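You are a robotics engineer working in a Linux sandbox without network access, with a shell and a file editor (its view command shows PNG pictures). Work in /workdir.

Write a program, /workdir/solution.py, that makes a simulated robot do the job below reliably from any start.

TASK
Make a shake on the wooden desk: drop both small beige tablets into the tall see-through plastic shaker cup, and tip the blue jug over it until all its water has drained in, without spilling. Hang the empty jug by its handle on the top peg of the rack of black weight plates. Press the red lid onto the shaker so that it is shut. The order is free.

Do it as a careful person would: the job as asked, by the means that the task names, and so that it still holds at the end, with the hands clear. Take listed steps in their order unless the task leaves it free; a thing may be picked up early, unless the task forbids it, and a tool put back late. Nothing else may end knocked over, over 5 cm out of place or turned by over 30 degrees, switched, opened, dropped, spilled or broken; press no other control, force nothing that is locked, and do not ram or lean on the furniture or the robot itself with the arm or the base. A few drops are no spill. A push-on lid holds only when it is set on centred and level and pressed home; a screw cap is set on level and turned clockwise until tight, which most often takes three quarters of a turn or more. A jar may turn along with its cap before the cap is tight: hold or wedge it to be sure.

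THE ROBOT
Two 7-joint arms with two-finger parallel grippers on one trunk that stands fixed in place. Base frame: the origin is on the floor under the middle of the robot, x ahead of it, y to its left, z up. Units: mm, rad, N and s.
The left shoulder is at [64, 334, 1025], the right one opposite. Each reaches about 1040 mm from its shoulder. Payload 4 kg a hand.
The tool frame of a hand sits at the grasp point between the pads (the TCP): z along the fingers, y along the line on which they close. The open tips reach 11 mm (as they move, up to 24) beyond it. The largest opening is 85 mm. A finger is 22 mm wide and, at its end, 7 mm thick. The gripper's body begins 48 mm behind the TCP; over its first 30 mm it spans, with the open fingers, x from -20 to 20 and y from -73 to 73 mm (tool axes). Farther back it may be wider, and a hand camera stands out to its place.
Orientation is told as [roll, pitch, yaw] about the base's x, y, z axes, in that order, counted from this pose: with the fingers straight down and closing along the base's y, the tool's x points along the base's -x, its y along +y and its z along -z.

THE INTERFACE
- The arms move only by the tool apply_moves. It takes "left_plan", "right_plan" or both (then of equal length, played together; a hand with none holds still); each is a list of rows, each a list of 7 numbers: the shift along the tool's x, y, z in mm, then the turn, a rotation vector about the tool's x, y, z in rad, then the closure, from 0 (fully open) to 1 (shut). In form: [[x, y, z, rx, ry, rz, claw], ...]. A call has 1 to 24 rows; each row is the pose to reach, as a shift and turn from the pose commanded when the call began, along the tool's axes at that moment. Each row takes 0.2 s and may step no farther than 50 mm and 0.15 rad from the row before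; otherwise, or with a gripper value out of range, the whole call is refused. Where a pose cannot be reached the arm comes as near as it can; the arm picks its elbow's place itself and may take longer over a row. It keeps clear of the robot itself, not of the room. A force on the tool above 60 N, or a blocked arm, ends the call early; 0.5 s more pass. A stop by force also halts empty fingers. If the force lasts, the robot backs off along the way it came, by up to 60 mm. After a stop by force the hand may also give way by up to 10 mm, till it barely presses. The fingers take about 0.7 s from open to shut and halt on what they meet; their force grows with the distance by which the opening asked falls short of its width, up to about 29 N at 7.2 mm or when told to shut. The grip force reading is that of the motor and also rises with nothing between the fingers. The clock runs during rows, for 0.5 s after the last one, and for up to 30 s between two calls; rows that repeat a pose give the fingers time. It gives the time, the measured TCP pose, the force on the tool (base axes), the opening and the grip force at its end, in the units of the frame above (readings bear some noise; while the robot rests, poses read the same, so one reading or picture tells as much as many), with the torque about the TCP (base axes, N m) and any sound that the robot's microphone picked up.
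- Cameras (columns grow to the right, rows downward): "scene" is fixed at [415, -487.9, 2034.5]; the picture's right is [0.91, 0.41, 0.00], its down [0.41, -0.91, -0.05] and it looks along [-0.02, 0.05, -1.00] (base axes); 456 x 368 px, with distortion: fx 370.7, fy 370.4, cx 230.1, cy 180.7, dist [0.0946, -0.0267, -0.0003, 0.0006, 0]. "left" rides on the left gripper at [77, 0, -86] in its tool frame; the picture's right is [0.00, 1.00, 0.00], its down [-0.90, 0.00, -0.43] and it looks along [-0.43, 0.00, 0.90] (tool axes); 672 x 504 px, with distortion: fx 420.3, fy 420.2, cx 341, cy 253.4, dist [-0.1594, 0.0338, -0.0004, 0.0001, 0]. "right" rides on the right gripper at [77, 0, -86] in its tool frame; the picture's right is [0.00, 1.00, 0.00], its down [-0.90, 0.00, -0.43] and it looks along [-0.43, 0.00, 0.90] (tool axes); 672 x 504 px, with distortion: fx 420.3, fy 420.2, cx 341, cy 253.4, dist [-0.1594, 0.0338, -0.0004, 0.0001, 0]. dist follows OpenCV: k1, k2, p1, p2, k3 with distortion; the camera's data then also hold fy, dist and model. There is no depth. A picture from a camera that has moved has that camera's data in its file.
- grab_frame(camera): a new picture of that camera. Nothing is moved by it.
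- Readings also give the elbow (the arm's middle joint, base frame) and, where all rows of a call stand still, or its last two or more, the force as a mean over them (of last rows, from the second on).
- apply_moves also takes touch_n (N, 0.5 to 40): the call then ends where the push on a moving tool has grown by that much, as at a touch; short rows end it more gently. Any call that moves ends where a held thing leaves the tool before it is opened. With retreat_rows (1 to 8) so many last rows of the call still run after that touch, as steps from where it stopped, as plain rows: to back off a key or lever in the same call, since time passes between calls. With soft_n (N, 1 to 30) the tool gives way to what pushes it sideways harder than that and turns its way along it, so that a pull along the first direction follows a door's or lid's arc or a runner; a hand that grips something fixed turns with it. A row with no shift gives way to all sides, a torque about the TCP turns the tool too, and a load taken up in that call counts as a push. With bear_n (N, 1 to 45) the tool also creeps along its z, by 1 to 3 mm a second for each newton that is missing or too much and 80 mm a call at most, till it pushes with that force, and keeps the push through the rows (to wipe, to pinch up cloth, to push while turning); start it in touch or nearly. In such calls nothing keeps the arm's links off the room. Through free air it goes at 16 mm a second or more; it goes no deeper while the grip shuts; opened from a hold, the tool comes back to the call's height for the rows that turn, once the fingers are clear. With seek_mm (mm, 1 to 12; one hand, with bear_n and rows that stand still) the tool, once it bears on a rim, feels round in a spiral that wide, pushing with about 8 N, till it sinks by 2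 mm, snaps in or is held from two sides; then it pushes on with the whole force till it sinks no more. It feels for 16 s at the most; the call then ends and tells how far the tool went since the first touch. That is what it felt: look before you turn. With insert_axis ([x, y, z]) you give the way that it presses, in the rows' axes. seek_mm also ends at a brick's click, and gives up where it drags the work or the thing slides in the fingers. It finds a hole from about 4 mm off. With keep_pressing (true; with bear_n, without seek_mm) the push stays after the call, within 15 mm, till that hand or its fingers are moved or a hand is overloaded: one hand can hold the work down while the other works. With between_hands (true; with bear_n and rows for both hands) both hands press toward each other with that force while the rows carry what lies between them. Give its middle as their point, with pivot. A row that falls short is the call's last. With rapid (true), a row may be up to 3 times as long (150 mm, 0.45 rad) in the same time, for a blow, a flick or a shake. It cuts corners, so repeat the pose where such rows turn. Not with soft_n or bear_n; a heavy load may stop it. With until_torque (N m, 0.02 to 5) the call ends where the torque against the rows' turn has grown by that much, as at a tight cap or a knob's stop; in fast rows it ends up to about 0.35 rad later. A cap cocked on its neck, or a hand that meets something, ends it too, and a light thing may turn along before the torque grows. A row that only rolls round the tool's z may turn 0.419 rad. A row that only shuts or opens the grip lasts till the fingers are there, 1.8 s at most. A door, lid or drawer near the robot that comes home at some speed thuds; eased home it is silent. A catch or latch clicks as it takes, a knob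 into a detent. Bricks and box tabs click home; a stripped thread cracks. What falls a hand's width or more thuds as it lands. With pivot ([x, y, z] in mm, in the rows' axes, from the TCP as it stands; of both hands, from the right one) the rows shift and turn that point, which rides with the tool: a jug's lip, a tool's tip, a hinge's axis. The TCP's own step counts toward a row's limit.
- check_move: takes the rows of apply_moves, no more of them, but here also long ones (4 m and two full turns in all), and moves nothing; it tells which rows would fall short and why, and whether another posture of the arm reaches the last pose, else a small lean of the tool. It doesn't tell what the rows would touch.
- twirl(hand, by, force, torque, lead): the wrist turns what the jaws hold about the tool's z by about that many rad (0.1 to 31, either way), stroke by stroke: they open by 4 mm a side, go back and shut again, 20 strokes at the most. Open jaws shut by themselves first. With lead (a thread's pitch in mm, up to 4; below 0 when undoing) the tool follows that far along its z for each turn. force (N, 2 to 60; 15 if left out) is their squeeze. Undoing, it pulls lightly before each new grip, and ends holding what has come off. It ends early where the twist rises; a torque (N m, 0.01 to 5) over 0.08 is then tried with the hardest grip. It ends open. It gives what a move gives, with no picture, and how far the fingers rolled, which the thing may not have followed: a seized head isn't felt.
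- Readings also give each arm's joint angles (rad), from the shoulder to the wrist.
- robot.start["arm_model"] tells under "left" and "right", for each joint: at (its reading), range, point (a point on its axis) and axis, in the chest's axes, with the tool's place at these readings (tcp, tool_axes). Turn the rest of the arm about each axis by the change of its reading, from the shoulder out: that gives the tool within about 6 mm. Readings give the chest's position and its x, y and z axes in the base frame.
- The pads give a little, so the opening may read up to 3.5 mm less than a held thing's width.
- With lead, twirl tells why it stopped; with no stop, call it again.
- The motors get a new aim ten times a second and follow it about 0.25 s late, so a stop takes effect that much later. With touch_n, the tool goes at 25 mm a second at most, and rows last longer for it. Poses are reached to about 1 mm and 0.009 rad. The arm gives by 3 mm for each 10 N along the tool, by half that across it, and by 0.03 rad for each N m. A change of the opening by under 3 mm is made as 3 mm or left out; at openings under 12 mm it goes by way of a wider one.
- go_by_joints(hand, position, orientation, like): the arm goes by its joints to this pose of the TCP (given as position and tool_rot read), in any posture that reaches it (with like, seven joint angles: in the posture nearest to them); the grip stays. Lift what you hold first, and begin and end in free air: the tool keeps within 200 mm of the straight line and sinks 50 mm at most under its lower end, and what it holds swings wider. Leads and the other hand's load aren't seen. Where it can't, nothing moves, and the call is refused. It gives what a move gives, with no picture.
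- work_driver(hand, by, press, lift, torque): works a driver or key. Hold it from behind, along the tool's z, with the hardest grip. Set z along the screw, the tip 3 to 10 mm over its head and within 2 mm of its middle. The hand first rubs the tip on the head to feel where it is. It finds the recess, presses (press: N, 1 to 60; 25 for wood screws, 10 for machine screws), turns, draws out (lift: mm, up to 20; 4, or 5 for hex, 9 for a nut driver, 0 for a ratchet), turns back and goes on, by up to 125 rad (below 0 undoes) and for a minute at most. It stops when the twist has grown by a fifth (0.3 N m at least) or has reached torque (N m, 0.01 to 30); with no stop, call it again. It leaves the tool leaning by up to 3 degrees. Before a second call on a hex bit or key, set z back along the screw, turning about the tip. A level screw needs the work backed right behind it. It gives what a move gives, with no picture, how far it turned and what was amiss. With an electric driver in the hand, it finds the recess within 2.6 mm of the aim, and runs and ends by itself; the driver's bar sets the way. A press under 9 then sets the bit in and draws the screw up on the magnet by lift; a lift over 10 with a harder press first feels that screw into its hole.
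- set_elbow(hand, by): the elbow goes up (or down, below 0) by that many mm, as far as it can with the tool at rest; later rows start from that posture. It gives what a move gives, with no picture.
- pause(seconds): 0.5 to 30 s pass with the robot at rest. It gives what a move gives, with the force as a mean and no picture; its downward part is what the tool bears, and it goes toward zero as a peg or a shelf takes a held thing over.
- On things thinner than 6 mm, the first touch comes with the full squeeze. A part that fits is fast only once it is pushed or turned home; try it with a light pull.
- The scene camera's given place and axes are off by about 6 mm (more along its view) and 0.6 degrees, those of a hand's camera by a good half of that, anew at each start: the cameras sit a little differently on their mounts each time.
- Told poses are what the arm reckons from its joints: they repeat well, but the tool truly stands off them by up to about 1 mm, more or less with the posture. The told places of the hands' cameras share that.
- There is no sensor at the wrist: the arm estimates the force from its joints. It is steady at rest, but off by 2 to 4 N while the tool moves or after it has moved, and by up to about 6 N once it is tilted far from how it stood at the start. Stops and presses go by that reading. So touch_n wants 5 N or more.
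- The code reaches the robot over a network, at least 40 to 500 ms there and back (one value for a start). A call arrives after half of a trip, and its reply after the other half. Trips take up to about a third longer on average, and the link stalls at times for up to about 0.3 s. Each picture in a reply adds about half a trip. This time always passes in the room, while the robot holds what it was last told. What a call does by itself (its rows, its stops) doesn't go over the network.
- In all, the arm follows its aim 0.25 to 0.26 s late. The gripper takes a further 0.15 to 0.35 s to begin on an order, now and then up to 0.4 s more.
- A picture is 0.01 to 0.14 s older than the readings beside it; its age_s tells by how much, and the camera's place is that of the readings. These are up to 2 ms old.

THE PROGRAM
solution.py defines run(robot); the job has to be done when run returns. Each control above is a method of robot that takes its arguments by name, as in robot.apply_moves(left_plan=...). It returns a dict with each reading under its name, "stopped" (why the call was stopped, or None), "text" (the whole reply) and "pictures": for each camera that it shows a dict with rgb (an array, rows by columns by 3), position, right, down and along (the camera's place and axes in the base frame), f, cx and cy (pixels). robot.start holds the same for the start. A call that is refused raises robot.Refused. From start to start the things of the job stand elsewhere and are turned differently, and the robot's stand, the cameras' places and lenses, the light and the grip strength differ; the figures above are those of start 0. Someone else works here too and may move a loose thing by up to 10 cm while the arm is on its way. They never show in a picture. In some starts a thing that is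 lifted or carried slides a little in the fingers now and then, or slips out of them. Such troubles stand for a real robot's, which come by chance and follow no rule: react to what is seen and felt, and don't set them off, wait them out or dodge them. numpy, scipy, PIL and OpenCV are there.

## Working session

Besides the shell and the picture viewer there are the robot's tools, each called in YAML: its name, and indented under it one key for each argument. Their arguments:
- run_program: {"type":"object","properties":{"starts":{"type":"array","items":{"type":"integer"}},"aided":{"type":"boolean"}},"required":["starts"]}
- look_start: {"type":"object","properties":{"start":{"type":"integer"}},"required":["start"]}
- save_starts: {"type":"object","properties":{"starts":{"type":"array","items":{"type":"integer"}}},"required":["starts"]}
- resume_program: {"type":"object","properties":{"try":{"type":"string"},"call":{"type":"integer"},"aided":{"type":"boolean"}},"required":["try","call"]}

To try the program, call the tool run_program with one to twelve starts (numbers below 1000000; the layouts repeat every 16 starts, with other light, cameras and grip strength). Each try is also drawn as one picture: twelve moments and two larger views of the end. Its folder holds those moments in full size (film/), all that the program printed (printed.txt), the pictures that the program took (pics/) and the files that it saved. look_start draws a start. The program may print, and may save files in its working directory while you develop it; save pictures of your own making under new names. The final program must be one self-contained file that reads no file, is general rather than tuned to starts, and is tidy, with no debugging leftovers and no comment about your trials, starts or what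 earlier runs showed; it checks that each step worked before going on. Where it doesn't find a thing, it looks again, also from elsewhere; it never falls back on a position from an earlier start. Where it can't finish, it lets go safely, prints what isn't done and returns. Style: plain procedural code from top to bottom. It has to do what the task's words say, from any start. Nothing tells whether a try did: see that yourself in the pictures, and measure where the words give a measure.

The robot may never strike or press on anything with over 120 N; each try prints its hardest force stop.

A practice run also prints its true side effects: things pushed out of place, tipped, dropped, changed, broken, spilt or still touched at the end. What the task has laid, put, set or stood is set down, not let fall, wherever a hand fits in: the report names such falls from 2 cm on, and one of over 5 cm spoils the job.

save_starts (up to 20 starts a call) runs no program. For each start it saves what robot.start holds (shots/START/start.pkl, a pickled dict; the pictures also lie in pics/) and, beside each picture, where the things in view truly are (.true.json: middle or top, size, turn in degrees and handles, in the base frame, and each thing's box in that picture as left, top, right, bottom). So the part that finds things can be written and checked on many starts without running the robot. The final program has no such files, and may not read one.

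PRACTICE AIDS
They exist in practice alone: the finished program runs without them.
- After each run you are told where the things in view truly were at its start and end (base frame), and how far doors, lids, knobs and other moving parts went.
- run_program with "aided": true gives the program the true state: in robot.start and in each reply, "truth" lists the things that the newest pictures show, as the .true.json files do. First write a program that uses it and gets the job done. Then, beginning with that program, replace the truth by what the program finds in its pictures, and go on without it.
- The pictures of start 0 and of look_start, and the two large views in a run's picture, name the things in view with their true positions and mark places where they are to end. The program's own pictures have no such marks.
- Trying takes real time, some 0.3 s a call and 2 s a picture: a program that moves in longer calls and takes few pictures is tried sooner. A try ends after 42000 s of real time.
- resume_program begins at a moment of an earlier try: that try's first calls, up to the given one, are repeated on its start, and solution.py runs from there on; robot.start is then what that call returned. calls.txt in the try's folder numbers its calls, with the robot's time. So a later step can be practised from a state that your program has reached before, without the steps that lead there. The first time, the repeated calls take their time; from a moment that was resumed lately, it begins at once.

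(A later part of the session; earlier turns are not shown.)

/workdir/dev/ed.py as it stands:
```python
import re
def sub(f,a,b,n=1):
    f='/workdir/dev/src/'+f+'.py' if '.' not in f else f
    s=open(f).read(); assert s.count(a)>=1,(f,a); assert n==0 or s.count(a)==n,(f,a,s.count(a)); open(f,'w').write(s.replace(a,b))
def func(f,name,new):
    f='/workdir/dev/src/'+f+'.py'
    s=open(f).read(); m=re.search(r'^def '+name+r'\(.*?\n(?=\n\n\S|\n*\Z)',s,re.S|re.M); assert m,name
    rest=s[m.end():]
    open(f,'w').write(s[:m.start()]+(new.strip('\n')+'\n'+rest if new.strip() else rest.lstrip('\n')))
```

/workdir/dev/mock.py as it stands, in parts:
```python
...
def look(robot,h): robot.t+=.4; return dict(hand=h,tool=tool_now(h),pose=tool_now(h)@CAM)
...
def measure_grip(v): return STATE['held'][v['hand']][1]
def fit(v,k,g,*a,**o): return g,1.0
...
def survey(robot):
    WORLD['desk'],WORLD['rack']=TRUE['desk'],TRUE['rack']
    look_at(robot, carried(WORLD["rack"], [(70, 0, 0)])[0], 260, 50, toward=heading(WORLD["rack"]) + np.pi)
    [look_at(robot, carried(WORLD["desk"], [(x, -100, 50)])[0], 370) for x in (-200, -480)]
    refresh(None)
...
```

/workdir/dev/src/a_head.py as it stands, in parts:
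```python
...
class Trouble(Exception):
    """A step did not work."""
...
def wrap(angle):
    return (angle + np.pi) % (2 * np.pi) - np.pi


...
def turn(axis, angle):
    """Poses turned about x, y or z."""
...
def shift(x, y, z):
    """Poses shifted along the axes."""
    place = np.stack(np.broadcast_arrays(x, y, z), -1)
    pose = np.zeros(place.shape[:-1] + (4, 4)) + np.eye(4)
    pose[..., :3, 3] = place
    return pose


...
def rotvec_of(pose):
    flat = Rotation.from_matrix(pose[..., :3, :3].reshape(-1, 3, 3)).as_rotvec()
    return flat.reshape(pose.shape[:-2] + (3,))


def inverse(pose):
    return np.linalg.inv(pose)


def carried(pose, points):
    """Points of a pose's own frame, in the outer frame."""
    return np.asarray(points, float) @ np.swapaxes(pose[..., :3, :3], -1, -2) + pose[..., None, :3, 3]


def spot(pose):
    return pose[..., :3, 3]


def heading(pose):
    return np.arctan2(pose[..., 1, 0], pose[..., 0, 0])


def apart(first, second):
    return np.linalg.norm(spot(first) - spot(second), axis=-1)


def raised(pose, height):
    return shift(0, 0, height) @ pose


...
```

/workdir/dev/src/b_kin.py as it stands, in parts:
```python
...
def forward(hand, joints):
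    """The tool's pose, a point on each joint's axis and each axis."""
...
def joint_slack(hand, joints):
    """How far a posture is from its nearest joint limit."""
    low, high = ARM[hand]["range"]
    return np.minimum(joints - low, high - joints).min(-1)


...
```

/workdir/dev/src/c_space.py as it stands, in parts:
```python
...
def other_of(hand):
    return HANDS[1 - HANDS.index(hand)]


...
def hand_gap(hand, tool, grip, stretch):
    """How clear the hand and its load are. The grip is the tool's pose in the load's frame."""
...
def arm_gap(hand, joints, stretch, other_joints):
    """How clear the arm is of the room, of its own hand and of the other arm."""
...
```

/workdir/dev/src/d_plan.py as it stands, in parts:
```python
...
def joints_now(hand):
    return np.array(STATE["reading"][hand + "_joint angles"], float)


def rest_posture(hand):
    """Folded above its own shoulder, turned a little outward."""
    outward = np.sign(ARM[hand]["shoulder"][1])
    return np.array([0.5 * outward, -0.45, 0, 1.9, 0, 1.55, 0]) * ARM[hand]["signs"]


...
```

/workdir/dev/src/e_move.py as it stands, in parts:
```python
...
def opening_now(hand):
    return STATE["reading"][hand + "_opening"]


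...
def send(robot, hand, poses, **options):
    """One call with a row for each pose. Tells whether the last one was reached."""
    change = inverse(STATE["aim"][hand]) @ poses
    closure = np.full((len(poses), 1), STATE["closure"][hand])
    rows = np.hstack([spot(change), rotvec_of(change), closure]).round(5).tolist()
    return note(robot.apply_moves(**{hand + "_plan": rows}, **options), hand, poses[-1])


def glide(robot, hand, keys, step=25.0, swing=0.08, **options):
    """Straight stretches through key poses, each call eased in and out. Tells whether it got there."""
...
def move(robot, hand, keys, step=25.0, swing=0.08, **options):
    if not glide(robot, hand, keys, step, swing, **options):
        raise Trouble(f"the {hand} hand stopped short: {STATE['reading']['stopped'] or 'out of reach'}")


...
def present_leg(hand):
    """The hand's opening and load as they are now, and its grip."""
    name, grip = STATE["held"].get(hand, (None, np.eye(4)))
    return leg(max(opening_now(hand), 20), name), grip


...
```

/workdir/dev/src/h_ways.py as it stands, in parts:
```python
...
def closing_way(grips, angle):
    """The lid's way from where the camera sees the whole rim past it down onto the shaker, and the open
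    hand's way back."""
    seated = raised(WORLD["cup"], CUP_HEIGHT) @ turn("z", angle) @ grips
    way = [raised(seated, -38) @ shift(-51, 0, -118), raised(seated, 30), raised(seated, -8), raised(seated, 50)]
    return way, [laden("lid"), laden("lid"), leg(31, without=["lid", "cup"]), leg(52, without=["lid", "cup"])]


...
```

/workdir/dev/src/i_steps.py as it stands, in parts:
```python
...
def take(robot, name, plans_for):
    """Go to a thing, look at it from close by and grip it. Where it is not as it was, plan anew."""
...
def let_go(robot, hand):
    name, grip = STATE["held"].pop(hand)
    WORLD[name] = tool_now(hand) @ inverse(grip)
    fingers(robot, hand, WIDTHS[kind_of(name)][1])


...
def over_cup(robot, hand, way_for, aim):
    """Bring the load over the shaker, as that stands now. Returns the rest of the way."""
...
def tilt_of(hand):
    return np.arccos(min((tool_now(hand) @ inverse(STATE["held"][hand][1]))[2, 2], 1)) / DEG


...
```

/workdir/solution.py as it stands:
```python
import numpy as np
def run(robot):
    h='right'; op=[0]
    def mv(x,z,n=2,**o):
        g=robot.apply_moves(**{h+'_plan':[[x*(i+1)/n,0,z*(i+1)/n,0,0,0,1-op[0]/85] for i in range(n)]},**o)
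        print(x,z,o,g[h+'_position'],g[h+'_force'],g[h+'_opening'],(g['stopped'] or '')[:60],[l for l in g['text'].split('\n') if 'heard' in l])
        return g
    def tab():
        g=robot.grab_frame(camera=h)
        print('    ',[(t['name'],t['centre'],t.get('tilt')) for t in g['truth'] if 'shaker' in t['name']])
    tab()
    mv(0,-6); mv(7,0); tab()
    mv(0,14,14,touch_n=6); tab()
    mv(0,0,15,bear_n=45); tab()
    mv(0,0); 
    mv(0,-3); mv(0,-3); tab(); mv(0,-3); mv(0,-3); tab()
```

```bash
cd /workdir && python3 - <<'E'
exec(open('/workdir/dev/ed.py').read())
func('e_move','route','''
def route(hand, goal):
    """Postures that lead clear of everything from the present one to the goal: the shortest chain through
    free postures drawn at random. Where long links are blocked, short ones are favoured."""
    stretch, grip = present_leg(hand)
    other, chance = joints_now(other_of(hand)), STATE["chance"]
    anchors = np.array([joints_now(hand), goal, rest_posture(hand)])

    def room(joints):
        return np.minimum(hand_gap(hand, forward(hand, joints)[0], grip, stretch), arm_gap(hand, joints, stretch, other))

    for margin, spread, power in ((35, 0.35, 1), (25, 0.7, 2), (20, 1.0, 2), (15, 0.7, 2), (10, 1.0, 2)):
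        nodes = chance.dirichlet([0.4, 0.4, 0.2], 1500) @ anchors
        nodes += chance.normal(0, spread, nodes.shape) * chance.random((len(nodes), 1))
        nodes = nodes[joint_slack(hand, nodes) > 0.1]
        nodes = np.vstack([anchors[:2], nodes[room(nodes) > margin][:400]])
        allowed, changes = np.minimum(room(nodes) - 2, margin), np.abs(nodes[:, None] - nodes)
        lengths, checked = (changes.max(-1) + 0.3 * np.linalg.norm(changes, axis=-1)) ** power + 0.4, set()
        for _ in range(100 * power):
            before, chain = dijkstra(lengths, indices=0, return_predecessors=True)[1], [1]
            if before[1] < 0:
                break
            while chain[0] != 0:
                chain.insert(0, before[chain[0]])
            fresh = [pair for pair in zip(chain, chain[1:]) if pair not in checked]
            if not fresh:
                return nodes[chain[1:]]
            checked.update(fresh)
            for i, j in fresh:
                span = changes[i, j].max()
                share = np.linspace(0, 1, int(span / 0.03) + 3)
                needed = np.minimum(allowed[i] + 80 * span * share, allowed[j] + 80 * span * (1 - share))
                if (room(nodes[i] + share[:, None] * (nodes[j] - nodes[i])) < np.minimum(needed, margin)).any():
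                    lengths[i, j] = lengths[j, i] = 0
                    lengths[[i, j]] *= 1.15
                    lengths[:, [i, j]] *= 1.15
    raise Trouble(f"no free route for the {hand} arm")
''')
E
OMP_NUM_THREADS=1 python3 dev/mock.py 6
cat > dev/hooks.py <<'E'


# ======== development hooks (not part of the program)
import pickle,time,re,traceback
np.set_printoptions(precision=1,suppress=True,linewidth=220)
SNAP={}
class Abort(BaseException): pass
class Spy:
    def __init__(s,r): s.r=r; s.n=0; s.start=r.start; s.Refused=r.Refused; s.last=[]; s.t=0; s.see(r.start)
    def see(s,g):
        if g.get('truth'): s.last=g['truth']
    def __getattr__(s,k):
        def f(**a):
            s.n+=1
            if s.t>800: raise Abort()
            try: g=getattr(s.r,k)(**a)
            except s.Refused as e:
                print(f'#{s.n} {k} REFUSED {e}'); raise
            s.see(g); s.t=g.get('time_s',s.t)
            h=a.get('hand') or ('left' if 'left_plan' in a else 'right' if 'right_plan' in a else None)
            heard=' '.join(l.strip() for l in g['text'].split('\n') if 'heard' in l)
            if k=='apply_moves' or g.get('stopped') or heard:
                h=h or 'right'; q=np.array(g[h+'_joint angles'])
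                print(f"#{s.n} {s.t:.1f} {k[:5]} {h[0]} rows{len(a.get(h+'_plan',[]))} {'touch' if 'touch_n' in a else 'bear' if 'bear_n' in a else ''} desk{carried(inverse(WORLD['desk']),[g[h+'_position']])[0]} op{g[h+'_opening']}/{g[h+'_grip_force']} F{np.array(g[h+'_force'])} slack{joint_slack(h,q):.2f}",(g.get('stopped') or '')[:110],heard)
            return g
        return f
SPY=[None]
def truth_poses():
    W={'tablet':[]}
    for t in SPY[0].last:
        if 'centre' not in t: continue
        if t['name']=='shaker cup': W['cup']=t
        if t['name']=='milk jug': W['jug']=t
        if t['name']=='shaker lid': W['lid']=t
        if t['name']=='whey tablet': W['tablet'].append(t)
    return W
def hook(n,after=None,before=None):
    f=globals()[n]
    def g(*a,**k):
        b=before(*a,**k) if before else None
        r=f(*a,**k)
        if after: after(r,b,*a,**k)
        return r
    globals()[n]=g
def _look(v,b,robot,cam):
    SNAP[SPY[0].n]=dict(cam=cam,world=dict(WORLD),held=dict(STATE['held']),standing=set(STATE['standing']),done=set(STATE['done']),pose=v['pose'],tool=v.get('tool'),covers=v['covers'],offset=dict(STATE['offset']),opening=opening_now(cam),truth=truth_poses(),aim=dict(STATE['aim']),closure=dict(STATE['closure']),mount=STATE['mount'])
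    pickle.dump(SNAP,open('snap.pkl','wb'))
    T=truth_poses(); n=STATE['held'].get(cam,[0])[0]; j=T.get(n) if n in('jug','lid') else None
    print(f'#{SPY[0].n} look {cam}','%.2f'%STATE['offset'][cam][0],STATE['offset'][cam][1],(n,j['centre'],j['yaw'],j['tilt']) if j else '')
def _refresh(r,old,v):
    T=truth_poses(); o=[]
    for n in sorted(r):
        p=WORLD[n]; e=''
        if n in('cup','lid') and n in T: e=spot(p)[:2]-T[n]['centre'][:2]
        if n=='jug' and n in T: e=np.append(carried(p,[(18.5,0,0)])[0,:2]-T[n]['centre'][:2],wrap(heading(p)-T[n]['yaw']*DEG)/DEG)
        if n in TABLETS and T['tablet']: e=min((spot(p)[:2]-t['centre'][:2] for t in T['tablet']),key=np.linalg.norm)
        m=apart(p,old[n]) if n in old else -1
        o.append(f"{n} {spot(inverse(WORLD['desk'])@p)[:2]} {'err'+str(e) if len(e) else ''} {'MOVED' if m>14 else 'moved'}{m:.1f}")
    print('    seen:',' | '.join(o),'  scores',SC); SC.clear()
SC=[]
def _sure(r,b,found,least): SC.append(round(float(max([s for s,_ in found],default=0)),2))
def _grip(g,old,v):
    d=inverse(g)@old; print('    grip change',spot(d),rotvec_of(d)/DEG,'tilt %.1f'%tilt_of(v['hand']),FS); FS.clear()
FS=[]; INP=[0]
def _fit(r,b,view,kind,guess,*a,**k):
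    if 'pivot' in k: FS.append(round(float(r[1]),2))
    elif traceback.extract_stack()[-3].name in('in_place','thread','hang','close_shaker','survey','find_rack_closely'): print('      fit',kind,'%.2f'%r[1],spot(inverse(guess)@r[0]),rotvec_of(inverse(guess)@r[0])/DEG)
def desc(g):
    z=-g[:3,2]; return '%d/%d'%(round(np.arctan2(g[0,1],-g[1,1])/DEG+180)%360,round(np.arccos(min(z[2],1))/DEG))
hook('look',_look); hook('refresh',_refresh,lambda v:dict(WORLD)); hook('measure_grip',_grip,lambda v:STATE['held'][v['hand']][1]); hook('fit',_fit); hook('surest',_sure)
hook('begin',None,lambda robot,p:print('  begin',p['hand'],desc(p['grip']),'cost %.1f'%p['cost']))
hook('bring',lambda p,b,*a:print('  brought',a[-1],'cost %.1f'%p['cost'],p['index']))
for _n in ('survey','drop_tablet','pour','hang','close_shaker','recover','set_down','tip','take','withdraw','thread','press_lid'):
    hook(_n,None,lambda *a,_n=_n:print('=====' if _n in('survey','drop_tablet','pour','hang','close_shaker','recover') else '  --',_n,[x for x in a if isinstance(x,str)],'t=%.0f'%SPY[0].t))
_run=run
def run(robot):
    SPY[0]=Spy(robot); SNAP.clear(); t=time.process_time()
    try: _run(SPY[0])
    except BaseException: print(traceback.format_exc())
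    print('END',sorted(STATE['done']),'t=%.0f'%SPY[0].t,'calls',SPY[0].n,'pics',len(SNAP),'cpu %.0f'%(time.process_time()-t))
E
cat > dev/lidtest.py <<'E'
def make_shake(robot):
    survey(robot)
    hand = take(robot, "lid", lid_plans)["hand"]
    move(robot, hand, [raised(STATE["aim"][hand], 80)], 15)
    grip, angles = measure_grip(look(robot, hand)), np.arange(0, 360, 15) * DEG
    for off in (9,6,4,2.5,0):
        print('OFF',off)
        plan = over_cup(robot, hand, lambda: (*closing_way(grip, angles), 0.0), "the shaker")
        seat = raised(WORLD["cup"], CUP_HEIGHT) @ turn("z", angles[plan["index"]]) @ shift(0,off,0)
        for height in (30, 10):
            grip = measure_grip(look(robot, hand))
            move(robot, hand, [raised(seat, height) @ grip], 8, 0.04)
        STATE["heard"] = ""
        glide(robot, hand, [raised(seat, -8) @ grip], 1.0, touch_n=6)
        send(robot, hand, np.array([STATE["aim"][hand]] * 15), bear_n=45)
        look(robot,hand); print(truth_poses().get('cup'))
        if 'snap' in STATE['heard']:
            let_go(robot,hand)
            for k in range(4): send(robot,hand,raised(STATE['aim'][hand],4)[None])
            glide(robot, hand, [raised(STATE["aim"][hand], 70)], 10)
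            print(fit(look(robot, hand), "lid", raised(WORLD["cup"], CUP_HEIGHT), (4, 4, 2, 0, 0, 0), (20, 8, 3))[1], truth_poses())
            return
        for k in range(3): send(robot,hand,raised(STATE['aim'][hand],3)[None])
        glide(robot, hand, [raised(seat, 60) @ grip], 6)
E
cat dev/src/*.py dev/lidtest.py dev/hooks.py > solution.py
```

```text
6 5 sim 329 cpu 10 tR210/30:5.4 >shaker:1.4 jR200/45:27.0 set[-360  -55] jR320/30:5.4 tip122 >down:8.6 set[-320  -55] jL180/60:8.4 >peg:4.8 tR135/60:7.6 >shaker:1.8 lR150/12:2.7 >shaker:2.0
```

run_program:
  starts: [2]
  aided: true

```text
start 2: the program ran to its end; ended at 151 s after 82 calls; force stops 0; side effects: none; picture: runs/013_start2/film.png
truly, at the start (base frame, mm): whey tablet middle [351.0, -668.0, 788.0], turned 46.0 degrees; shaker top [241.0, -709.0, 788.0], turned 167.0 degrees; whey tablet middle [625.0, -737.0, 788.0], turned -77.0 degrees; milk jug middle [427.0, -682.0, 830.0], turned -95.0 degrees; shaker cup middle [241.0, -709.0, 855.0], turned 167.0 degrees; plate tree top peg top [585.0, -120.0, 1132.0], turned -90.0 degrees; weight plate middle [627.0, -120.0, 1117.0], turned -90.0 degrees; weight plate middle [653.0, -120.0, 1117.0], turned -90.0 degrees; weight plate middle [618.0, -120.0, 897.0], turned -90.0 degrees; weight plate middle [650.0, -120.0, 897.0], turned -90.0 degrees
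truly, at the end (base frame, mm): whey tablet middle [351.0, -668.0, 788.0], turned 46.0 degrees; whey tablet middle [625.0, -737.0, 788.0], turned -77.0 degrees; milk jug middle [427.0, -682.0, 830.0], turned -95.0 degrees; shaker cup middle [243.0, -710.0, 855.0], turned 167.0 degrees; plate tree top peg top [585.0, -120.0, 1132.0], turned -90.0 degrees; shaker lid middle [243.0, -710.0, 947.0], turned 14.0 degrees; fifty pence coin middle [124.0, -710.0, 785.0], turned 0.0 degrees; two pence coin middle [112.0, -743.0, 785.0], turned -150.0 degrees; coin dish middle [100.0, -720.0, 787.0], turned 0.0 degrees; pound coin middle [89.0, -696.0, 785.0], turned 70.0 degrees; ten pence coin middle [77.0, -732.0, 785.0], turned 140.0 degrees; coin counter lid middle [100.0, -1010.0, 905.0], turned 172.0 degrees; coin counter zero button middle [110.0, -938.0, 794.0], slid to -0.0 (shut 0.0, open 2.0); expired card middle [27.0, -842.0, 780.0], turned 175.0 degrees; coin counter middle [101.0, -1000.0, 840.0], turned 172.0 degrees; expired card middle [-38.0, -854.0, 780.0], turned 178.0 degrees
truly, parts that move: spray booth lamp switch slides from 0 (shut) to 16 (open) mm: 0 at the start, 0 to 0 on the way, 0 at the end; spray booth fan switch slides from 0 (shut) to 16 (open) mm: 0 at the start, 0 to 0 on the way, 0 at the end; coin counter zero button slides from 0 (shut) to 2 (open) mm: -0 at the start, -0 to -0 on the way, -0 at the end
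.3  2.3] slack0.51  
#71 look right 0.84 [ 0.7 -1.8  1.8] ('lid', [242.0, -710.0, 975.0], 14.0, 1)
    grip change [ 0.1 -0.   0.1] [-0.1 -0.1  0.1] tilt 0.5 [0.79]
#72 134.3 apply r rows6  desk[-535.1  -71.7  195.7] op31.6/33.4 F[-0.9 -0.1  1.5] slack0.53  
#73 137.4 apply r rows21 touch desk[-535.1  -72.1  190.2] op31.6/34.0 F[-0.5  0.2  2. ] slack0.53 stopped in row 12 (right hand): the force on the tool changed by as much as was asked; the commanded pose now  
#74 141.0 apply r rows15 bear desk[-535.1  -71.6  188.5] op31.6/33.6 F[-2.   7.3 45. ] slack0.53  heard: snap
#75 look right 0.84 [ 0.7 -1.8  1.8] ('lid', [242.0, -711.0, 947.0], 14.0, 0)
{'name': 'shaker cup', 'centre': [242.0, -711.0, 855.0], 'size': [76.0, 74.0, 150.0], 'yaw': 167.0, 'tilt': 0, 'foot_top_z': [780.0, 930.0]}
#76 143.5 apply r rows2  desk[-534.8  -71.7  188.5] op52.4/0.1 F[-0.3  0.3  1.9] slack0.53  
#77 144.9 apply r rows1  desk[-535.2  -72.8  181.5] op65.2/8.3 F[-1.3  1.6 24.3] slack0.54  
#78 146.4 apply r rows1  desk[-535.3  -74.8  185.7] op51.9/0.0 F[ 0.4 -0.8  1.7] slack0.53 stopped in row 1 (right hand): the held thing left the tool; the commanded pose is now the measured one 
#79 147.2 apply r rows1  desk[-535.3  -74.6  190.6] op51.9/0.1 F[-0.2 -0.2  0.5] slack0.53  
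#80 148.1 apply r rows1  desk[-535.3  -74.4  194.5] op51.9/0.0 F[-0.7 -0.3 -0.4] slack0.53  
#81 150.7 apply r rows10  desk[-535.9  -74.3  264.2] op51.9/0.1 F[-0.5 -1.2  0.6] slack0.48  
#82 look right 0.84 [ 0.7 -1.8  1.8] 
0.9552238805970149 {'tablet': [{'name': 'whey tablet', 'centre': [351.0, -668.0, 788.0], 'size': [30.0, 30.0, 16.0], 'yaw': 46.0, 'tilt': 0, 'foot_top_z': [780.0, 796.0]}, {'name': 'whey tablet', 'centre': [625.0, -737.0, 788.0], 'size': [30.0, 30.0, 16.0], 'yaw': -77.0, 'tilt': 0, 'foot_top_z': [780.0, 796.0]}], 'jug': {'name': 'milk jug', 'centre': [427.0, -682.0, 830.0], 'size': [115.0, 75.0, 100.0], 'yaw': -95.0, 'tilt': 0, 'foot_top_z': [780.0, 880.0], 'handles': [[422.0, -735.0, 844.0]]}, 'cup': {'name': 'shaker cup', 'centre': [243.0, -710.0, 855.0], 'size': [76.0, 74.0, 150.0], 'yaw': 167.0, 'tilt': 0, 'foot_top_z': [780.0, 930.0]}, 'lid': {'name': 'shaker lid', 'centre': [243.0, -710.0, 947.0], 'size': [80.0, 80.0, 32.0], 'yaw': 14.0, 'tilt': 0, 'foot_top_z': [931.0, 963.0]}}
not done: dropping the first tablet in
not done: dropping the second tablet in
not done: pouring the water in
not done: hanging the jug up
not done: pressing the lid on
END [] t=151 calls 82 pics 25 cpu 10
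```

```bash
cd /workdir && cut -c1-190 runs/013_start2/printed.txt | grep -v "^{'name" | head -130
```

```text
===== survey [] t=0
  begin left 0/180 cost 1.3
#4 look left 0.78 [-1.4 -2.3 -1.2] 
      fit plates 0.70 [3.1 5.8 0. ] [0. 0. 0.]
  begin right 0/180 cost 1.3
#9 look right 0.76 [ 0.8 -1.8  1.9] 
  begin right 0/180 cost 0.3
#12 look right 0.77 [ 0.7 -1.8  1.9] 
      fit plates 0.71 [ 0.1 -0.   0. ] [0. 0. 0.]
    seen: jug [-350.   -25.6] err[-1.5 -1.   0.4] moved-1.0 | tablet 1 [-154.7  -97.4] err[-2.7  0.6] moved-1.0 | tablet 2 [-431.3  -30.3] err[-5.3 -1.3] moved-1.0   scores [0.59, 0.75, 0.0]
    seen: cup [-536.3  -68.4] err[-0.3  1.6] moved-1.0 | jug [-350.7  -24.4] err[-2.1  0.2  0.8] moved1.4 | tablet 1 [-155.5  -95.8] err[-3.5  2.2] moved1.8 | tablet 2 [-428.6  -28.7] err[-2
  begin right 0/180 cost 0.4
#14 look right 0.77 [ 0.7 -1.8  1.9] 
    seen: cup [-537.2  -69.6] err[-1.2  0.4] moved1.4 | jug [-350.3  -24. ] err[-1.8  0.6  0.5] moved0.6 | lid [-558.1 -221. ] err[-1.1  0. ] moved-1.0 | tablet 1 [-156.3  -95.3] err[-4.3  2
  -- take ['lid'] t=37
  begin right 300/0 cost 1.8
#19 look right 0.84 [ 0.7 -1.8  1.8] 
    seen: lid [-557.2 -220.9] err[-0.2  0.1] moved0.9   scores [0.46, 0.0, 0.87]
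#20 49.4 apply r rows4  desk[-557.4 -220.4  123.6] op52.4/0.2 F[-1.6 -0.7  1.1] slack0.45  
#21 52.4 apply r rows10 touch desk[-557.7 -220.8   73.2] op52.4/0.0 F[-0.1 -0.5  1.3] slack0.49  
#22 look right 0.84 [ 0.7 -1.8  1.8] 
      fit lid 0.87 [-0.   0.1  0.4] [0.  0.  0.1]
#23 54.9 apply r rows8 touch desk[-557.7 -221.    38.4] op52.4/0.1 F[-0.3 -0.3  2. ] slack0.51  
#24 look right 0.84 [ 0.7 -1.8  1.8] 
      fit lid 0.88 [0.  0.  0.6] [0.  0.  0.1]
#25 56.7 apply r rows2  desk[-557.8 -221.1   38.6] op31.6/33.8 F[-0.4 -0.4  2. ] slack0.51  
#26 59.1 apply r rows9  desk[-557.3 -221.3  118.9] op31.6/33.6 F[-0.2 -0.3 -0.7] slack0.46  
#27 look right 0.84 [ 0.7 -1.8  1.8] ('lid', [220.0, -861.0, 876.0], 0.0, 0)
    grip change [-0.1 -0.1 -0.6] [-0.  -0.2 -0. ] tilt 0.3 [0.82]
OFF 9
#28 63.1 apply r rows15  desk[-501.1 -105.9  267.7] op31.6/34.3 F[ 1.3 -1.  -0.2] slack0.43  
  brought the shaker cost 0.5 1
#29 look right 0.84 [ 0.7 -1.8  1.8] ('lid', [276.0, -745.0, 1026.0], 15.0, 0)
    seen: cup [-536.9  -70.1] err[-0.9 -0.1] moved0.6 | jug [-349.7  -23.9] err[-1.1  0.6  0.6] moved0.6 | tablet 2 [-427.5  -28.7] err[-1.5  0.3] moved1.3   scores [1.44, 0.7]
#30 look right 0.84 [ 0.7 -1.8  1.8] ('lid', [276.0, -745.0, 1025.0], 15.0, 0)
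    grip change [ 0.1  0.  -0. ] [ 0.2 -0.2 -0. ] tilt 0.4 [0.81]
#31 67.2 apply r rows13  desk[-539.2  -60.8  218.1] op31.6/33.7 F[ 1.5 -0.2  0.8] slack0.46  
#32 look right 0.84 [ 0.7 -1.8  1.8] ('lid', [238.0, -700.0, 976.0], 15.0, 1)
    grip change [0.1 0.1 0. ] [ 0.1 -0.2 -0.1] tilt 0.1 [0.78]
#33 69.2 apply r rows6  desk[-539.1  -61.7  197.9] op31.6/33.6 F[-0.2  0.2  2.2] slack0.47  
#34 72.9 apply r rows21 touch desk[-539.3  -61.4  188.7] op31.6/33.6 F[1.  0.1 2.4] slack0.47 stopped in row 15 (right hand): the force on the tool changed by as much as was asked; the comma
#35 76.5 apply r rows15 bear desk[-538.7  -61.9  187.3] op31.6/33.9 F[-2.1  7.6 44.7] slack0.47  
#36 look right 0.84 [ 0.7 -1.8  1.8] ('lid', [238.0, -701.0, 946.0], 14.0, 0)
#37 77.5 apply r rows1  desk[-538.6  -62.3  187.3] op31.6/33.9 F[-0.1  6.  37.4] slack0.47  
#38 78.3 apply r rows1  desk[-538.3  -62.9  187.4] op31.6/33.7 F[ 0.5  4.2 31.4] slack0.47  
#39 79.2 apply r rows1  desk[-537.9  -63.1  187.3] op31.6/33.7 F[ 0.1  0.7 25.4] slack0.47  
#40 82.6 apply r rows14  desk[-540.   -60.4  235.1] op31.6/33.5 F[-0.8  0.1 -2.1] slack0.44  
OFF 6
#41 84.7 apply r rows7  desk[-500.6 -107.9  266.9] op31.6/34.2 F[-0.5  0.5  0.7] slack0.44  
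  brought the shaker cost 0.1 1
#42 look right 0.84 [ 0.7 -1.8  1.8] ('lid', [277.0, -746.0, 1026.0], 14.0, 1)
    seen: cup [-535.   -71.9] err[-0.  -0.9] moved2.5 | jug [-348.9  -23.7] err[-0.3  0.8  0.7] moved0.8 | tablet 2 [-427.3  -28.6] err[-1.3  0.4] moved0.2   scores [1.45, 0.67]
#43 look right 0.84 [ 0.7 -1.8  1.8] ('lid', [277.0, -746.0, 1026.0], 14.0, 1)
    grip change [ 0.3  0.  -1.2] [ 0.  -0.1  0. ] tilt 0.4 [0.88]
#44 88.8 apply r rows13  desk[-537.   -66.3  216.5] op31.6/33.9 F[-0.6 -2.1  2.1] slack0.47  
#45 look right 0.84 [ 0.7 -1.8  1.8] ('lid', [240.0, -705.0, 975.0], 14.0, 1)
    grip change [ 0.1  0.  -0. ] [ 0.  -0.1  0. ] tilt 0.3 [0.86]
#46 90.8 apply r rows6  desk[-536.6  -66.1  196.5] op31.6/34.2 F[ 0.9 -0.8  1.9] slack0.49  
#47 94.5 apply r rows21 touch desk[-536.9  -67.1  187.8] op31.6/33.8 F[0.6 0.1 2.1] slack0.50 stopped in row 16 (right hand): the force on the tool changed by as much as was asked; the comma
#48 98.2 apply r rows15 bear desk[-536.8  -66.9  187.4] op31.6/34.0 F[-2.   9.  46.7] slack0.49  
#49 look right 0.84 [ 0.7 -1.8  1.8] ('lid', [240.0, -706.0, 946.0], 14.0, 0)
#50 99.2 apply r rows1  desk[-536.6  -67.   187.4] op31.6/33.9 F[-3.6  6.8 40.6] slack0.49  
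#51 100.0 apply r rows1  desk[-536.6  -67.3  187.4] op31.6/33.7 F[-2.4  5.4 34.6] slack0.49  
#52 100.8 apply r rows1  desk[-536.6  -67.4  187.4] op31.6/33.7 F[-1.8  4.  28.2] slack0.49  
#53 104.0 apply r rows13  desk[-536.   -65.5  230.3] op31.6/34.0 F[-0.1  0.3  0.9] slack0.47  
OFF 4
#54 106.2 apply r rows7  desk[-498.  -110.9  265.2] op31.6/33.8 F[-1.2 -0.1 -0.1] slack0.45  
  brought the shaker cost 0.1 1
#55 look right 0.84 [ 0.7 -1.8  1.8] ('lid', [279.0, -749.0, 1024.0], 15.0, 1)
    seen: cup [-534.9  -72.2] err[ 0.1 -0.2] moved0.4 | jug [-349.   -23.6] err[-0.4  0.9  0.6] moved0.1 | tablet 2 [-426.6  -28.6] err[-0.6  0.4] moved0.8   scores [1.43, 0.75]
#56 look right 0.84 [ 0.7 -1.8  1.8] ('lid', [279.0, -749.0, 1024.0], 15.0, 1)
    grip change [-0.1  0.  -0. ] [0.  0.1 0. ] tilt 0.5 [0.84]
#57 110.3 apply r rows13  desk[-536.   -68.9  215.9] op31.6/33.2 F[ 0.4 -0.5  1.8] slack0.49  
#58 look right 0.84 [ 0.7 -1.8  1.8] ('lid', [241.0, -708.0, 975.0], 14.0, 1)
    grip change [ 0.1 -0.   0.1] [-0.1 -0.1 -0. ] tilt 0.4 [0.86]
#59 112.3 apply r rows6  desk[-535.9  -69.4  197. ] op31.6/33.8 F[ 0.7 -1.9  2.3] slack0.50  
#60 116.3 apply r rows22 touch desk[-535.8  -69.2  187.7] op31.6/33.7 F[ 1.  -1.5  1.9] slack0.51 stopped in row 17 (right hand): the force on the tool changed by as much as was asked; the c
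#61 119.9 apply r rows15 bear desk[-535.6  -69.4  187.4] op31.6/33.4 F[-1.9  7.4 44.2] slack0.51  
#62 look right 0.84 [ 0.7 -1.8  1.8] ('lid', [241.0, -708.0, 946.0], 14.0, 0)
#63 120.9 apply r rows1  desk[-535.6  -69.6  187.4] op31.6/33.8 F[-1.4  5.8 38.3] slack0.51  
#64 121.7 apply r rows1  desk[-535.6  -69.7  187.4] op31.6/33.4 F[-1.   4.9 34.2] slack0.51  
#65 122.5 apply r rows1  desk[-535.7  -69.9  187.5] op31.6/34.1 F[-0.8  3.7 28.4] slack0.52  
#66 125.8 apply r rows13  desk[-535.8  -68.7  230.7] op31.6/33.7 F[-0.1  1.3  0.2] slack0.48  
OFF 2.5
#67 127.9 apply r rows7  desk[-498.1 -111.3  265.5] op31.6/33.4 F[-0.2  1.2  0.5] slack0.47  
  brought the shaker cost 0.1 1
#68 look right 0.84 [ 0.7 -1.8  1.8] ('lid', [279.0, -750.0, 1024.0], 14.0, 1)
    seen: cup [-534.8  -73.2] err[-0.8 -0.2] moved1.0 | jug [-349.3  -23.8] err[-0.7  0.8  0.6] moved0.3 | tablet 2 [-427.6  -28.9] err[-1.6  0.1] moved1.0   scores [1.47, 0.72]
#69 look right 0.84 [ 0.7 -1.8  1.8] ('lid', [279.0, -750.0, 1024.0], 14.0, 1)
    grip change [-0.1  0.  -0.1] [0.1 0.2 0. ] tilt 0.6 [0.9]
#70 132.3 apply r rows13  desk[-535.1  -71.4  215.9] op31.6/33.6 F[-0.5 -0.3  2.3] slack0.51  
#71 look right 0.84 [ 0.7 -1.8  1.8] ('lid', [242.0, -710.0, 975.0], 14.0, 1)
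    grip change [ 0.1 -0.   0.1] [-0.1 -0.1  0.1] tilt 0.5 [0.79]
#72 134.3 apply r rows6  desk[-535.1  -71.7  195.7] op31.6/33.4 F[-0.9 -0.1  1.5] slack0.53  
#73 137.4 apply r rows21 touch desk[-535.1  -72.1  190.2] op31.6/34.0 F[-0.5  0.2  2. ] slack0.53 stopped in row 12 (right hand): the force on the tool changed by as much as was asked; the c
#74 141.0 apply r rows15 bear desk[-535.1  -71.6  188.5] op31.6/33.6 F[-2.   7.3 45. ] slack0.53  heard: snap
#75 look right 0.84 [ 0.7 -1.8  1.8] ('lid', [242.0, -711.0, 947.0], 14.0, 0)
#76 143.5 apply r rows2  desk[-534.8  -71.7  188.5] op52.4/0.1 F[-0.3  0.3  1.9] slack0.53  
#77 144.9 apply r rows1  desk[-535.2  -72.8  181.5] op65.2/8.3 F[-1.3  1.6 24.3] slack0.54  
#78 146.4 apply r rows1  desk[-535.3  -74.8  185.7] op51.9/0.0 F[ 0.4 -0.8  1.7] slack0.53 stopped in row 1 (right hand): the held thing left the tool; the commanded pose is now the measured
#79 147.2 apply r rows1  desk[-535.3  -74.6  190.6] op51.9/0.1 F[-0.2 -0.2  0.5] slack0.53  
#80 148.1 apply r rows1  desk[-535.3  -74.4  194.5] op51.9/0.0 F[-0.7 -0.3 -0.4] slack0.53  
#81 150.7 apply r rows10  desk[-535.9  -74.3  264.2] op51.9/0.1 F[-0.5 -1.2  0.6] slack0.48  
#82 look right 0.84 [ 0.7 -1.8  1.8] 
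0.9552238805970149 {'tablet': [{'name': 'whey tablet', 'centre': [351.0, -668.0, 788.0], 'size': [30.0, 30.0, 16.0], 'yaw': 46.0, 'tilt': 0, 'foot_top_z': [780.0, 796.0]}, {'name': 'whey tab
not done: dropping the first tablet in
not done: dropping the second tablet in
not done: pouring the water in
not done: hanging the jug up
not done: pressing the lid on
END [] t=151 calls 82 pics 25 cpu 10
```

```bash
cd /workdir; wc -l dev/src/*.py dev/hooks.py; cat dev/src/a_head.py dev/src/e_move.py
```

```text
  138 dev/src/a_head.py
   83 dev/src/b_kin.py
  166 dev/src/c_space.py
  105 dev/src/d_plan.py
  167 dev/src/e_move.py
  395 dev/src/f_see.py
  118 dev/src/g_look.py
  205 dev/src/h_ways.py
  370 dev/src/i_steps.py
   80 dev/hooks.py
 1827 total
"""Make a shake: pour the jug into the shaker, hang the jug up, drop both tablets in, press the lid on.

Lengths are in mm and poses are 4 x 4 matrices in the base frame. The program finds the desk, the rack
and the loose things in its pictures, and chooses hand, grip and posture for each step by testing many
candidates against the arms' reach and a model of the furniture.
"""
import itertools

import cv2
import numpy as np
from scipy.optimize import least_squares
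from scipy.sparse.csgraph import dijkstra
from scipy.spatial.transform import Rotation

HANDS = ("right", "left")
TABLETS = ("tablet 1", "tablet 2")
JOB = {"tablet 1": "dropping the first tablet in", "tablet 2": "dropping the second tablet in",
       "pour": "pouring the water in", "hang": "hanging the jug up", "lid": "pressing the lid on"}
DEG = np.pi / 180

# Shapes. Each thing's frame stands in the middle of its foot; the jug's x points to its handle.
CUP_RADIUS, CUP_HEIGHT = 37.0, 150.0
TABLET_RADIUS, TABLET_HEIGHT = 15.0, 16.0
LID_RADIUS, LID_HEIGHT, KNOB_RADIUS, KNOB_TOP = 39.5, 14.0, 15.5, 32.0
JUG_LIP = np.array([-38.0, 0.0, 100.0])
JUG_HOLE = np.array([49.5, 0.0, 65.0])
HANDLE_PATH = np.array([(29, 85), (40.1, 87.8), (52.1, 88.1), (63.5, 82.6), (70, 73.1), (71.7, 63.4), (67.5, 52.6),
                        (59.9, 41.9), (49.5, 32.6), (34.8, 26.5)])
PEG_RADIUS, PEG_FREE, PLATE_RADIUS = 12.5, 110.0, 65.0
DESK_HEIGHT, DESK_THICKNESS, PEG_HEIGHT = 780.0, 30.0, 1119.5
CAMERA_PLACE = np.array([77.0, 0.0, -86.0])

# The part of the desk that is searched, in the desk's frame.
MAP_STEP = 1.25
MAP_X, MAP_Y = np.arange(-800, 40, MAP_STEP), np.arange(-370, 60, MAP_STEP)

ARM = {}      # each arm's dimensions and joint ranges
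STATE = {}    # the newest readings, the commanded poses and what the hands hold
WORLD = {}    # the poses of the things found so far


class Trouble(Exception):
    """A step did not work."""


# ---------------------------------------------------------------- geometry

def unit(v):
    v = np.asarray(v, float)
    return v / np.linalg.norm(v, axis=-1, keepdims=True)


def wrap(angle):
    return (angle + np.pi) % (2 * np.pi) - np.pi


def grid(*axes):
    """All combinations of the given values, as one flat array for each."""
    return [g.ravel() for g in np.meshgrid(*axes, indexing="ij")]


def turn(axis, angle):
    """Poses turned about x, y or z."""
    k = "xyz".index(axis)
    i, j = (k + 1) % 3, (k + 2) % 3
    pose = np.zeros(np.shape(angle) + (4, 4))
    pose[..., k, k] = pose[..., 3, 3] = 1
    pose[..., i, i] = pose[..., j, j] = np.cos(angle)
    pose[..., j, i] = np.sin(angle)
    pose[..., i, j] = -pose[..., j, i]
    return pose


def shift(x, y, z):
    """Poses shifted along the axes."""
    place = np.stack(np.broadcast_arrays(x, y, z), -1)
    pose = np.zeros(place.shape[:-1] + (4, 4)) + np.eye(4)
    pose[..., :3, 3] = place
    return pose


def pose_of(place, rotvec=(0, 0, 0)):
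    pose = shift(*place)
    pose[:3, :3] = Rotation.from_rotvec(rotvec).as_matrix()
    return pose


def rotvec_of(pose):
    flat = Rotation.from_matrix(pose[..., :3, :3].reshape(-1, 3, 3)).as_rotvec()
    return flat.reshape(pose.shape[:-2] + (3,))


def inverse(pose):
    return np.linalg.inv(pose)


def carried(pose, points):
    """Points of a pose's own frame, in the outer frame."""
    return np.asarray(points, float) @ np.swapaxes(pose[..., :3, :3], -1, -2) + pose[..., None, :3, 3]


def spot(pose):
    return pose[..., :3, 3]


def heading(pose):
    return np.arctan2(pose[..., 1, 0], pose[..., 0, 0])


def apart(first, second):
    return np.linalg.norm(spot(first) - spot(second), axis=-1)


def raised(pose, height):
    return shift(0, 0, height) @ pose


def between(first, last, step, swing):
    """Evenly spaced poses after the first up to the last, along a new leading axis."""
    change = inverse(first) @ last
    move, twist = spot(change), rotvec_of(change)
    count = max(1, int(np.ceil(max(np.linalg.norm(move, axis=-1).max() / step,
                                   np.linalg.norm(twist, axis=-1).max() / swing))))
    share = (np.arange(1, count + 1) / count).reshape((-1,) + (1,) * move.ndim)
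    parts = shift(*np.moveaxis(share * move, -1, 0))
    parts[..., :3, :3] = Rotation.from_rotvec((share * twist).reshape(-1, 3)).as_matrix().reshape(
        parts.shape[:-2] + (3, 3))
    return first @ parts


DOWN = np.diag([-1.0, 1.0, -1.0, 1.0])


def leaning(side, lean):
    """Tool poses that point down while the wrist leans toward a side, with the camera on top."""
    return turn("z", side) @ turn("y", lean) @ DOWN


# ---------------------------------------------------------------- moving

GENTLY = 15.0, 0.07    # the shift and the turn of a row while water is carried


def tool_now(hand):
    reading = STATE["reading"]
    pose = shift(*reading[hand + "_position"])
    pose[:3, :3] = Rotation.from_euler("xyz", reading[hand + "_tool_rot"]).as_matrix()
    return pose @ DOWN


def opening_now(hand):
    return STATE["reading"][hand + "_opening"]


def note(reading, hand, aim):
    """Keep a reply, and the pose that the hand is now commanded to."""
    STATE["reading"] = reading
    STATE["heard"] += "".join(line for line in reading["text"].splitlines() if line.startswith("heard"))
    miss = inverse(aim) @ tool_now(hand)
    arrived = not reading["stopped"] and np.linalg.norm(spot(miss)) < 4 and np.linalg.norm(rotvec_of(miss)) < 0.04
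    STATE["aim"][hand] = aim if arrived else tool_now(hand)
    return arrived


def send(robot, hand, poses, **options):
    """One call with a row for each pose. Tells whether the last one was reached."""
    change = inverse(STATE["aim"][hand]) @ poses
    closure = np.full((len(poses), 1), STATE["closure"][hand])
    rows = np.hstack([spot(change), rotvec_of(change), closure]).round(5).tolist()
    return note(robot.apply_moves(**{hand + "_plan": rows}, **options), hand, poses[-1])


def glide(robot, hand, keys, step=25.0, swing=0.08, **options):
    """Straight stretches through key poses, each call eased in and out. Tells whether it got there."""
    fine, last = [], STATE["aim"][hand]
    for key in keys:
        fine += list(between(last, key, step / 8, swing / 8))
        last = key
    fine = np.array([STATE["aim"][hand]] + fine)
    for part in np.array_split(np.arange(1, len(fine)), int(np.ceil((len(fine) - 1) / 160))):
        count = int(np.ceil(len(part) / 8)) + 3
        pace = np.minimum(np.minimum(np.arange(count) + 1, count - np.arange(count)), 3)
        rows = part[0] - 1 + np.round(np.cumsum(pace) / pace.sum() * len(part)).astype(int)
        if not send(robot, hand, fine[rows], **options):
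            return False
    return True


def move(robot, hand, keys, step=25.0, swing=0.08, **options):
    if not glide(robot, hand, keys, step, swing, **options):
        raise Trouble(f"the {hand} hand stopped short: {STATE['reading']['stopped'] or 'out of reach'}")


def fingers(robot, hand, opening):
    STATE["closure"][hand] = float(np.clip(1 - opening / 85, 0, 1))
    send(robot, hand, np.array([STATE["aim"][hand]] * 2))


def present_leg(hand):
    """The hand's opening and load as they are now, and its grip."""
    name, grip = STATE["held"].get(hand, (None, np.eye(4)))
    return leg(max(opening_now(hand), 20), name), grip


def route(hand, goal):
    """Postures that lead clear of everything from the present one to the goal: the shortest chain through
    free postures drawn at random. Where long links are blocked, short ones are favoured."""
    stretch, grip = present_leg(hand)
    other, chance = joints_now(other_of(hand)), STATE["chance"]
    anchors = np.array([joints_now(hand), goal, rest_posture(hand)])

    def room(joints):
        return np.minimum(hand_gap(hand, forward(hand, joints)[0], grip, stretch), arm_gap(hand, joints, stretch, other))

    for margin, spread, power in ((35, 0.35, 1), (25, 0.7, 2), (20, 1.0, 2), (15, 0.7, 2), (10, 1.0, 2)):
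        nodes = chance.dirichlet([0.4, 0.4, 0.2], 1500) @ anchors
        nodes += chance.normal(0, spread, nodes.shape) * chance.random((len(nodes), 1))
        nodes = nodes[joint_slack(hand, nodes) > 0.1]
        nodes = np.vstack([anchors[:2], nodes[room(nodes) > margin][:400]])
        allowed, changes = np.minimum(room(nodes) - 2, margin), np.abs(nodes[:, None] - nodes)
        lengths, checked = (changes.max(-1) + 0.3 * np.linalg.norm(changes, axis=-1)) ** power + 0.4, set()
        for _ in range(100 * power):
            before, chain = dijkstra(lengths, indices=0, return_predecessors=True)[1], [1]
            if before[1] < 0:
                break
            while chain[0] != 0:
                chain.insert(0, before[chain[0]])
            fresh = [pair for pair in zip(chain, chain[1:]) if pair not in checked]
            if not fresh:
                return nodes[chain[1:]]
            checked.update(fresh)
            for i, j in fresh:
                span = changes[i, j].max()
                share = np.linspace(0, 1, int(span / 0.03) + 3)
                needed = np.minimum(allowed[i] + 80 * span * share, allowed[j] + 80 * span * (1 - share))
                if (room(nodes[i] + share[:, None] * (nodes[j] - nodes[i])) < np.minimum(needed, margin)).any():
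                    lengths[i, j] = lengths[j, i] = 0
                    lengths[[i, j]] *= 1.15
                    lengths[:, [i, j]] *= 1.15
    raise Trouble(f"no free route for the {hand} arm")


def hop(robot, hand, joints):
    tool = forward(hand, joints)[0]
    angles = Rotation.from_matrix((tool @ DOWN)[:3, :3]).as_euler("xyz")
    reading = robot.go_by_joints(hand=hand, position=spot(tool).tolist(), orientation=angles.tolist(),
                                 like=joints.tolist())
    if not note(reading, hand, tool):
        raise Trouble(f"the {hand} arm stopped on its way: {reading['stopped']}")


def travel(robot, hand, goal):
    """Go to a posture through free air, in hops so short that the arm keeps to the route."""
    for attempt in range(4):
        try:
            for node in route(hand, goal) if np.abs(goal - joints_now(hand)).max() > 0.01 else []:
                first = joints_now(hand)
                count = int(np.abs((node - first) * [1, 1, 1, 1, 0.8, 1, 0.3]).max() * (1 + attempt)) + 1
                for k in range(1, count + 1):
                    hop(robot, hand, first + (node - first) * k / count)
            return
        except robot.Refused:
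            continue
    raise Trouble(f"the {hand} arm found no way")


def rest(robot, hand):
    if not resting(hand):
        travel(robot, hand, rest_posture(hand))


def begin(robot, plan):
    """Bring the other arm to rest and this one, with open fingers, to the start of a planned way."""
    rest(robot, other_of(plan["hand"]))
    travel(robot, plan["hand"], plan["posture"])
    if opening_now(plan["hand"]) < 84:
        fingers(robot, plan["hand"], 85)


def bring(robot, hand, way, legs, costs, aim):
    """Carry a load to the start of the best of some ways: up and straight over to it where the arm can
    follow that, else by the joints. A jug with water in it only ever goes straight."""
    stretch, grip = present_leg(hand)
    here = STATE["aim"][hand]
    above = raised(here, np.maximum(spot(way[0])[..., 2] - spot(here)[2], 0))
    straight = best_ways([above] + way, [stretch] * 2 + legs[1:], grip, costs, [hand], True)
    full = stretch["load"] == "jug" and "pour" not in STATE["done"]
    free = [] if full else best_ways(way, legs, grip, costs, [hand])
    if free and not (straight and straight[0]["cost"] < free[0]["cost"] + 2.5):
        travel(robot, hand, free[0]["posture"])
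        return free[0]
    plan = first_of(straight, aim)
    move(robot, hand, plan["way"][:2], *(GENTLY if full else ()))
    return dict(plan, way=plan["way"][1:])


def withdraw(robot, hand):
    """Back away along the fingers and upward, as far as that is free."""
    back, up = grid([0, 45, 90], [0, 50, 100])
    stretch, grip = present_leg(hand)
    goals = raised(STATE["aim"][hand] @ shift(0, 0, -back), up)
    for plan in best_ways([goals], [stretch], grip, (190 - back - up) / 30, [hand], True):
        glide(robot, hand, plan["way"], 15)
```

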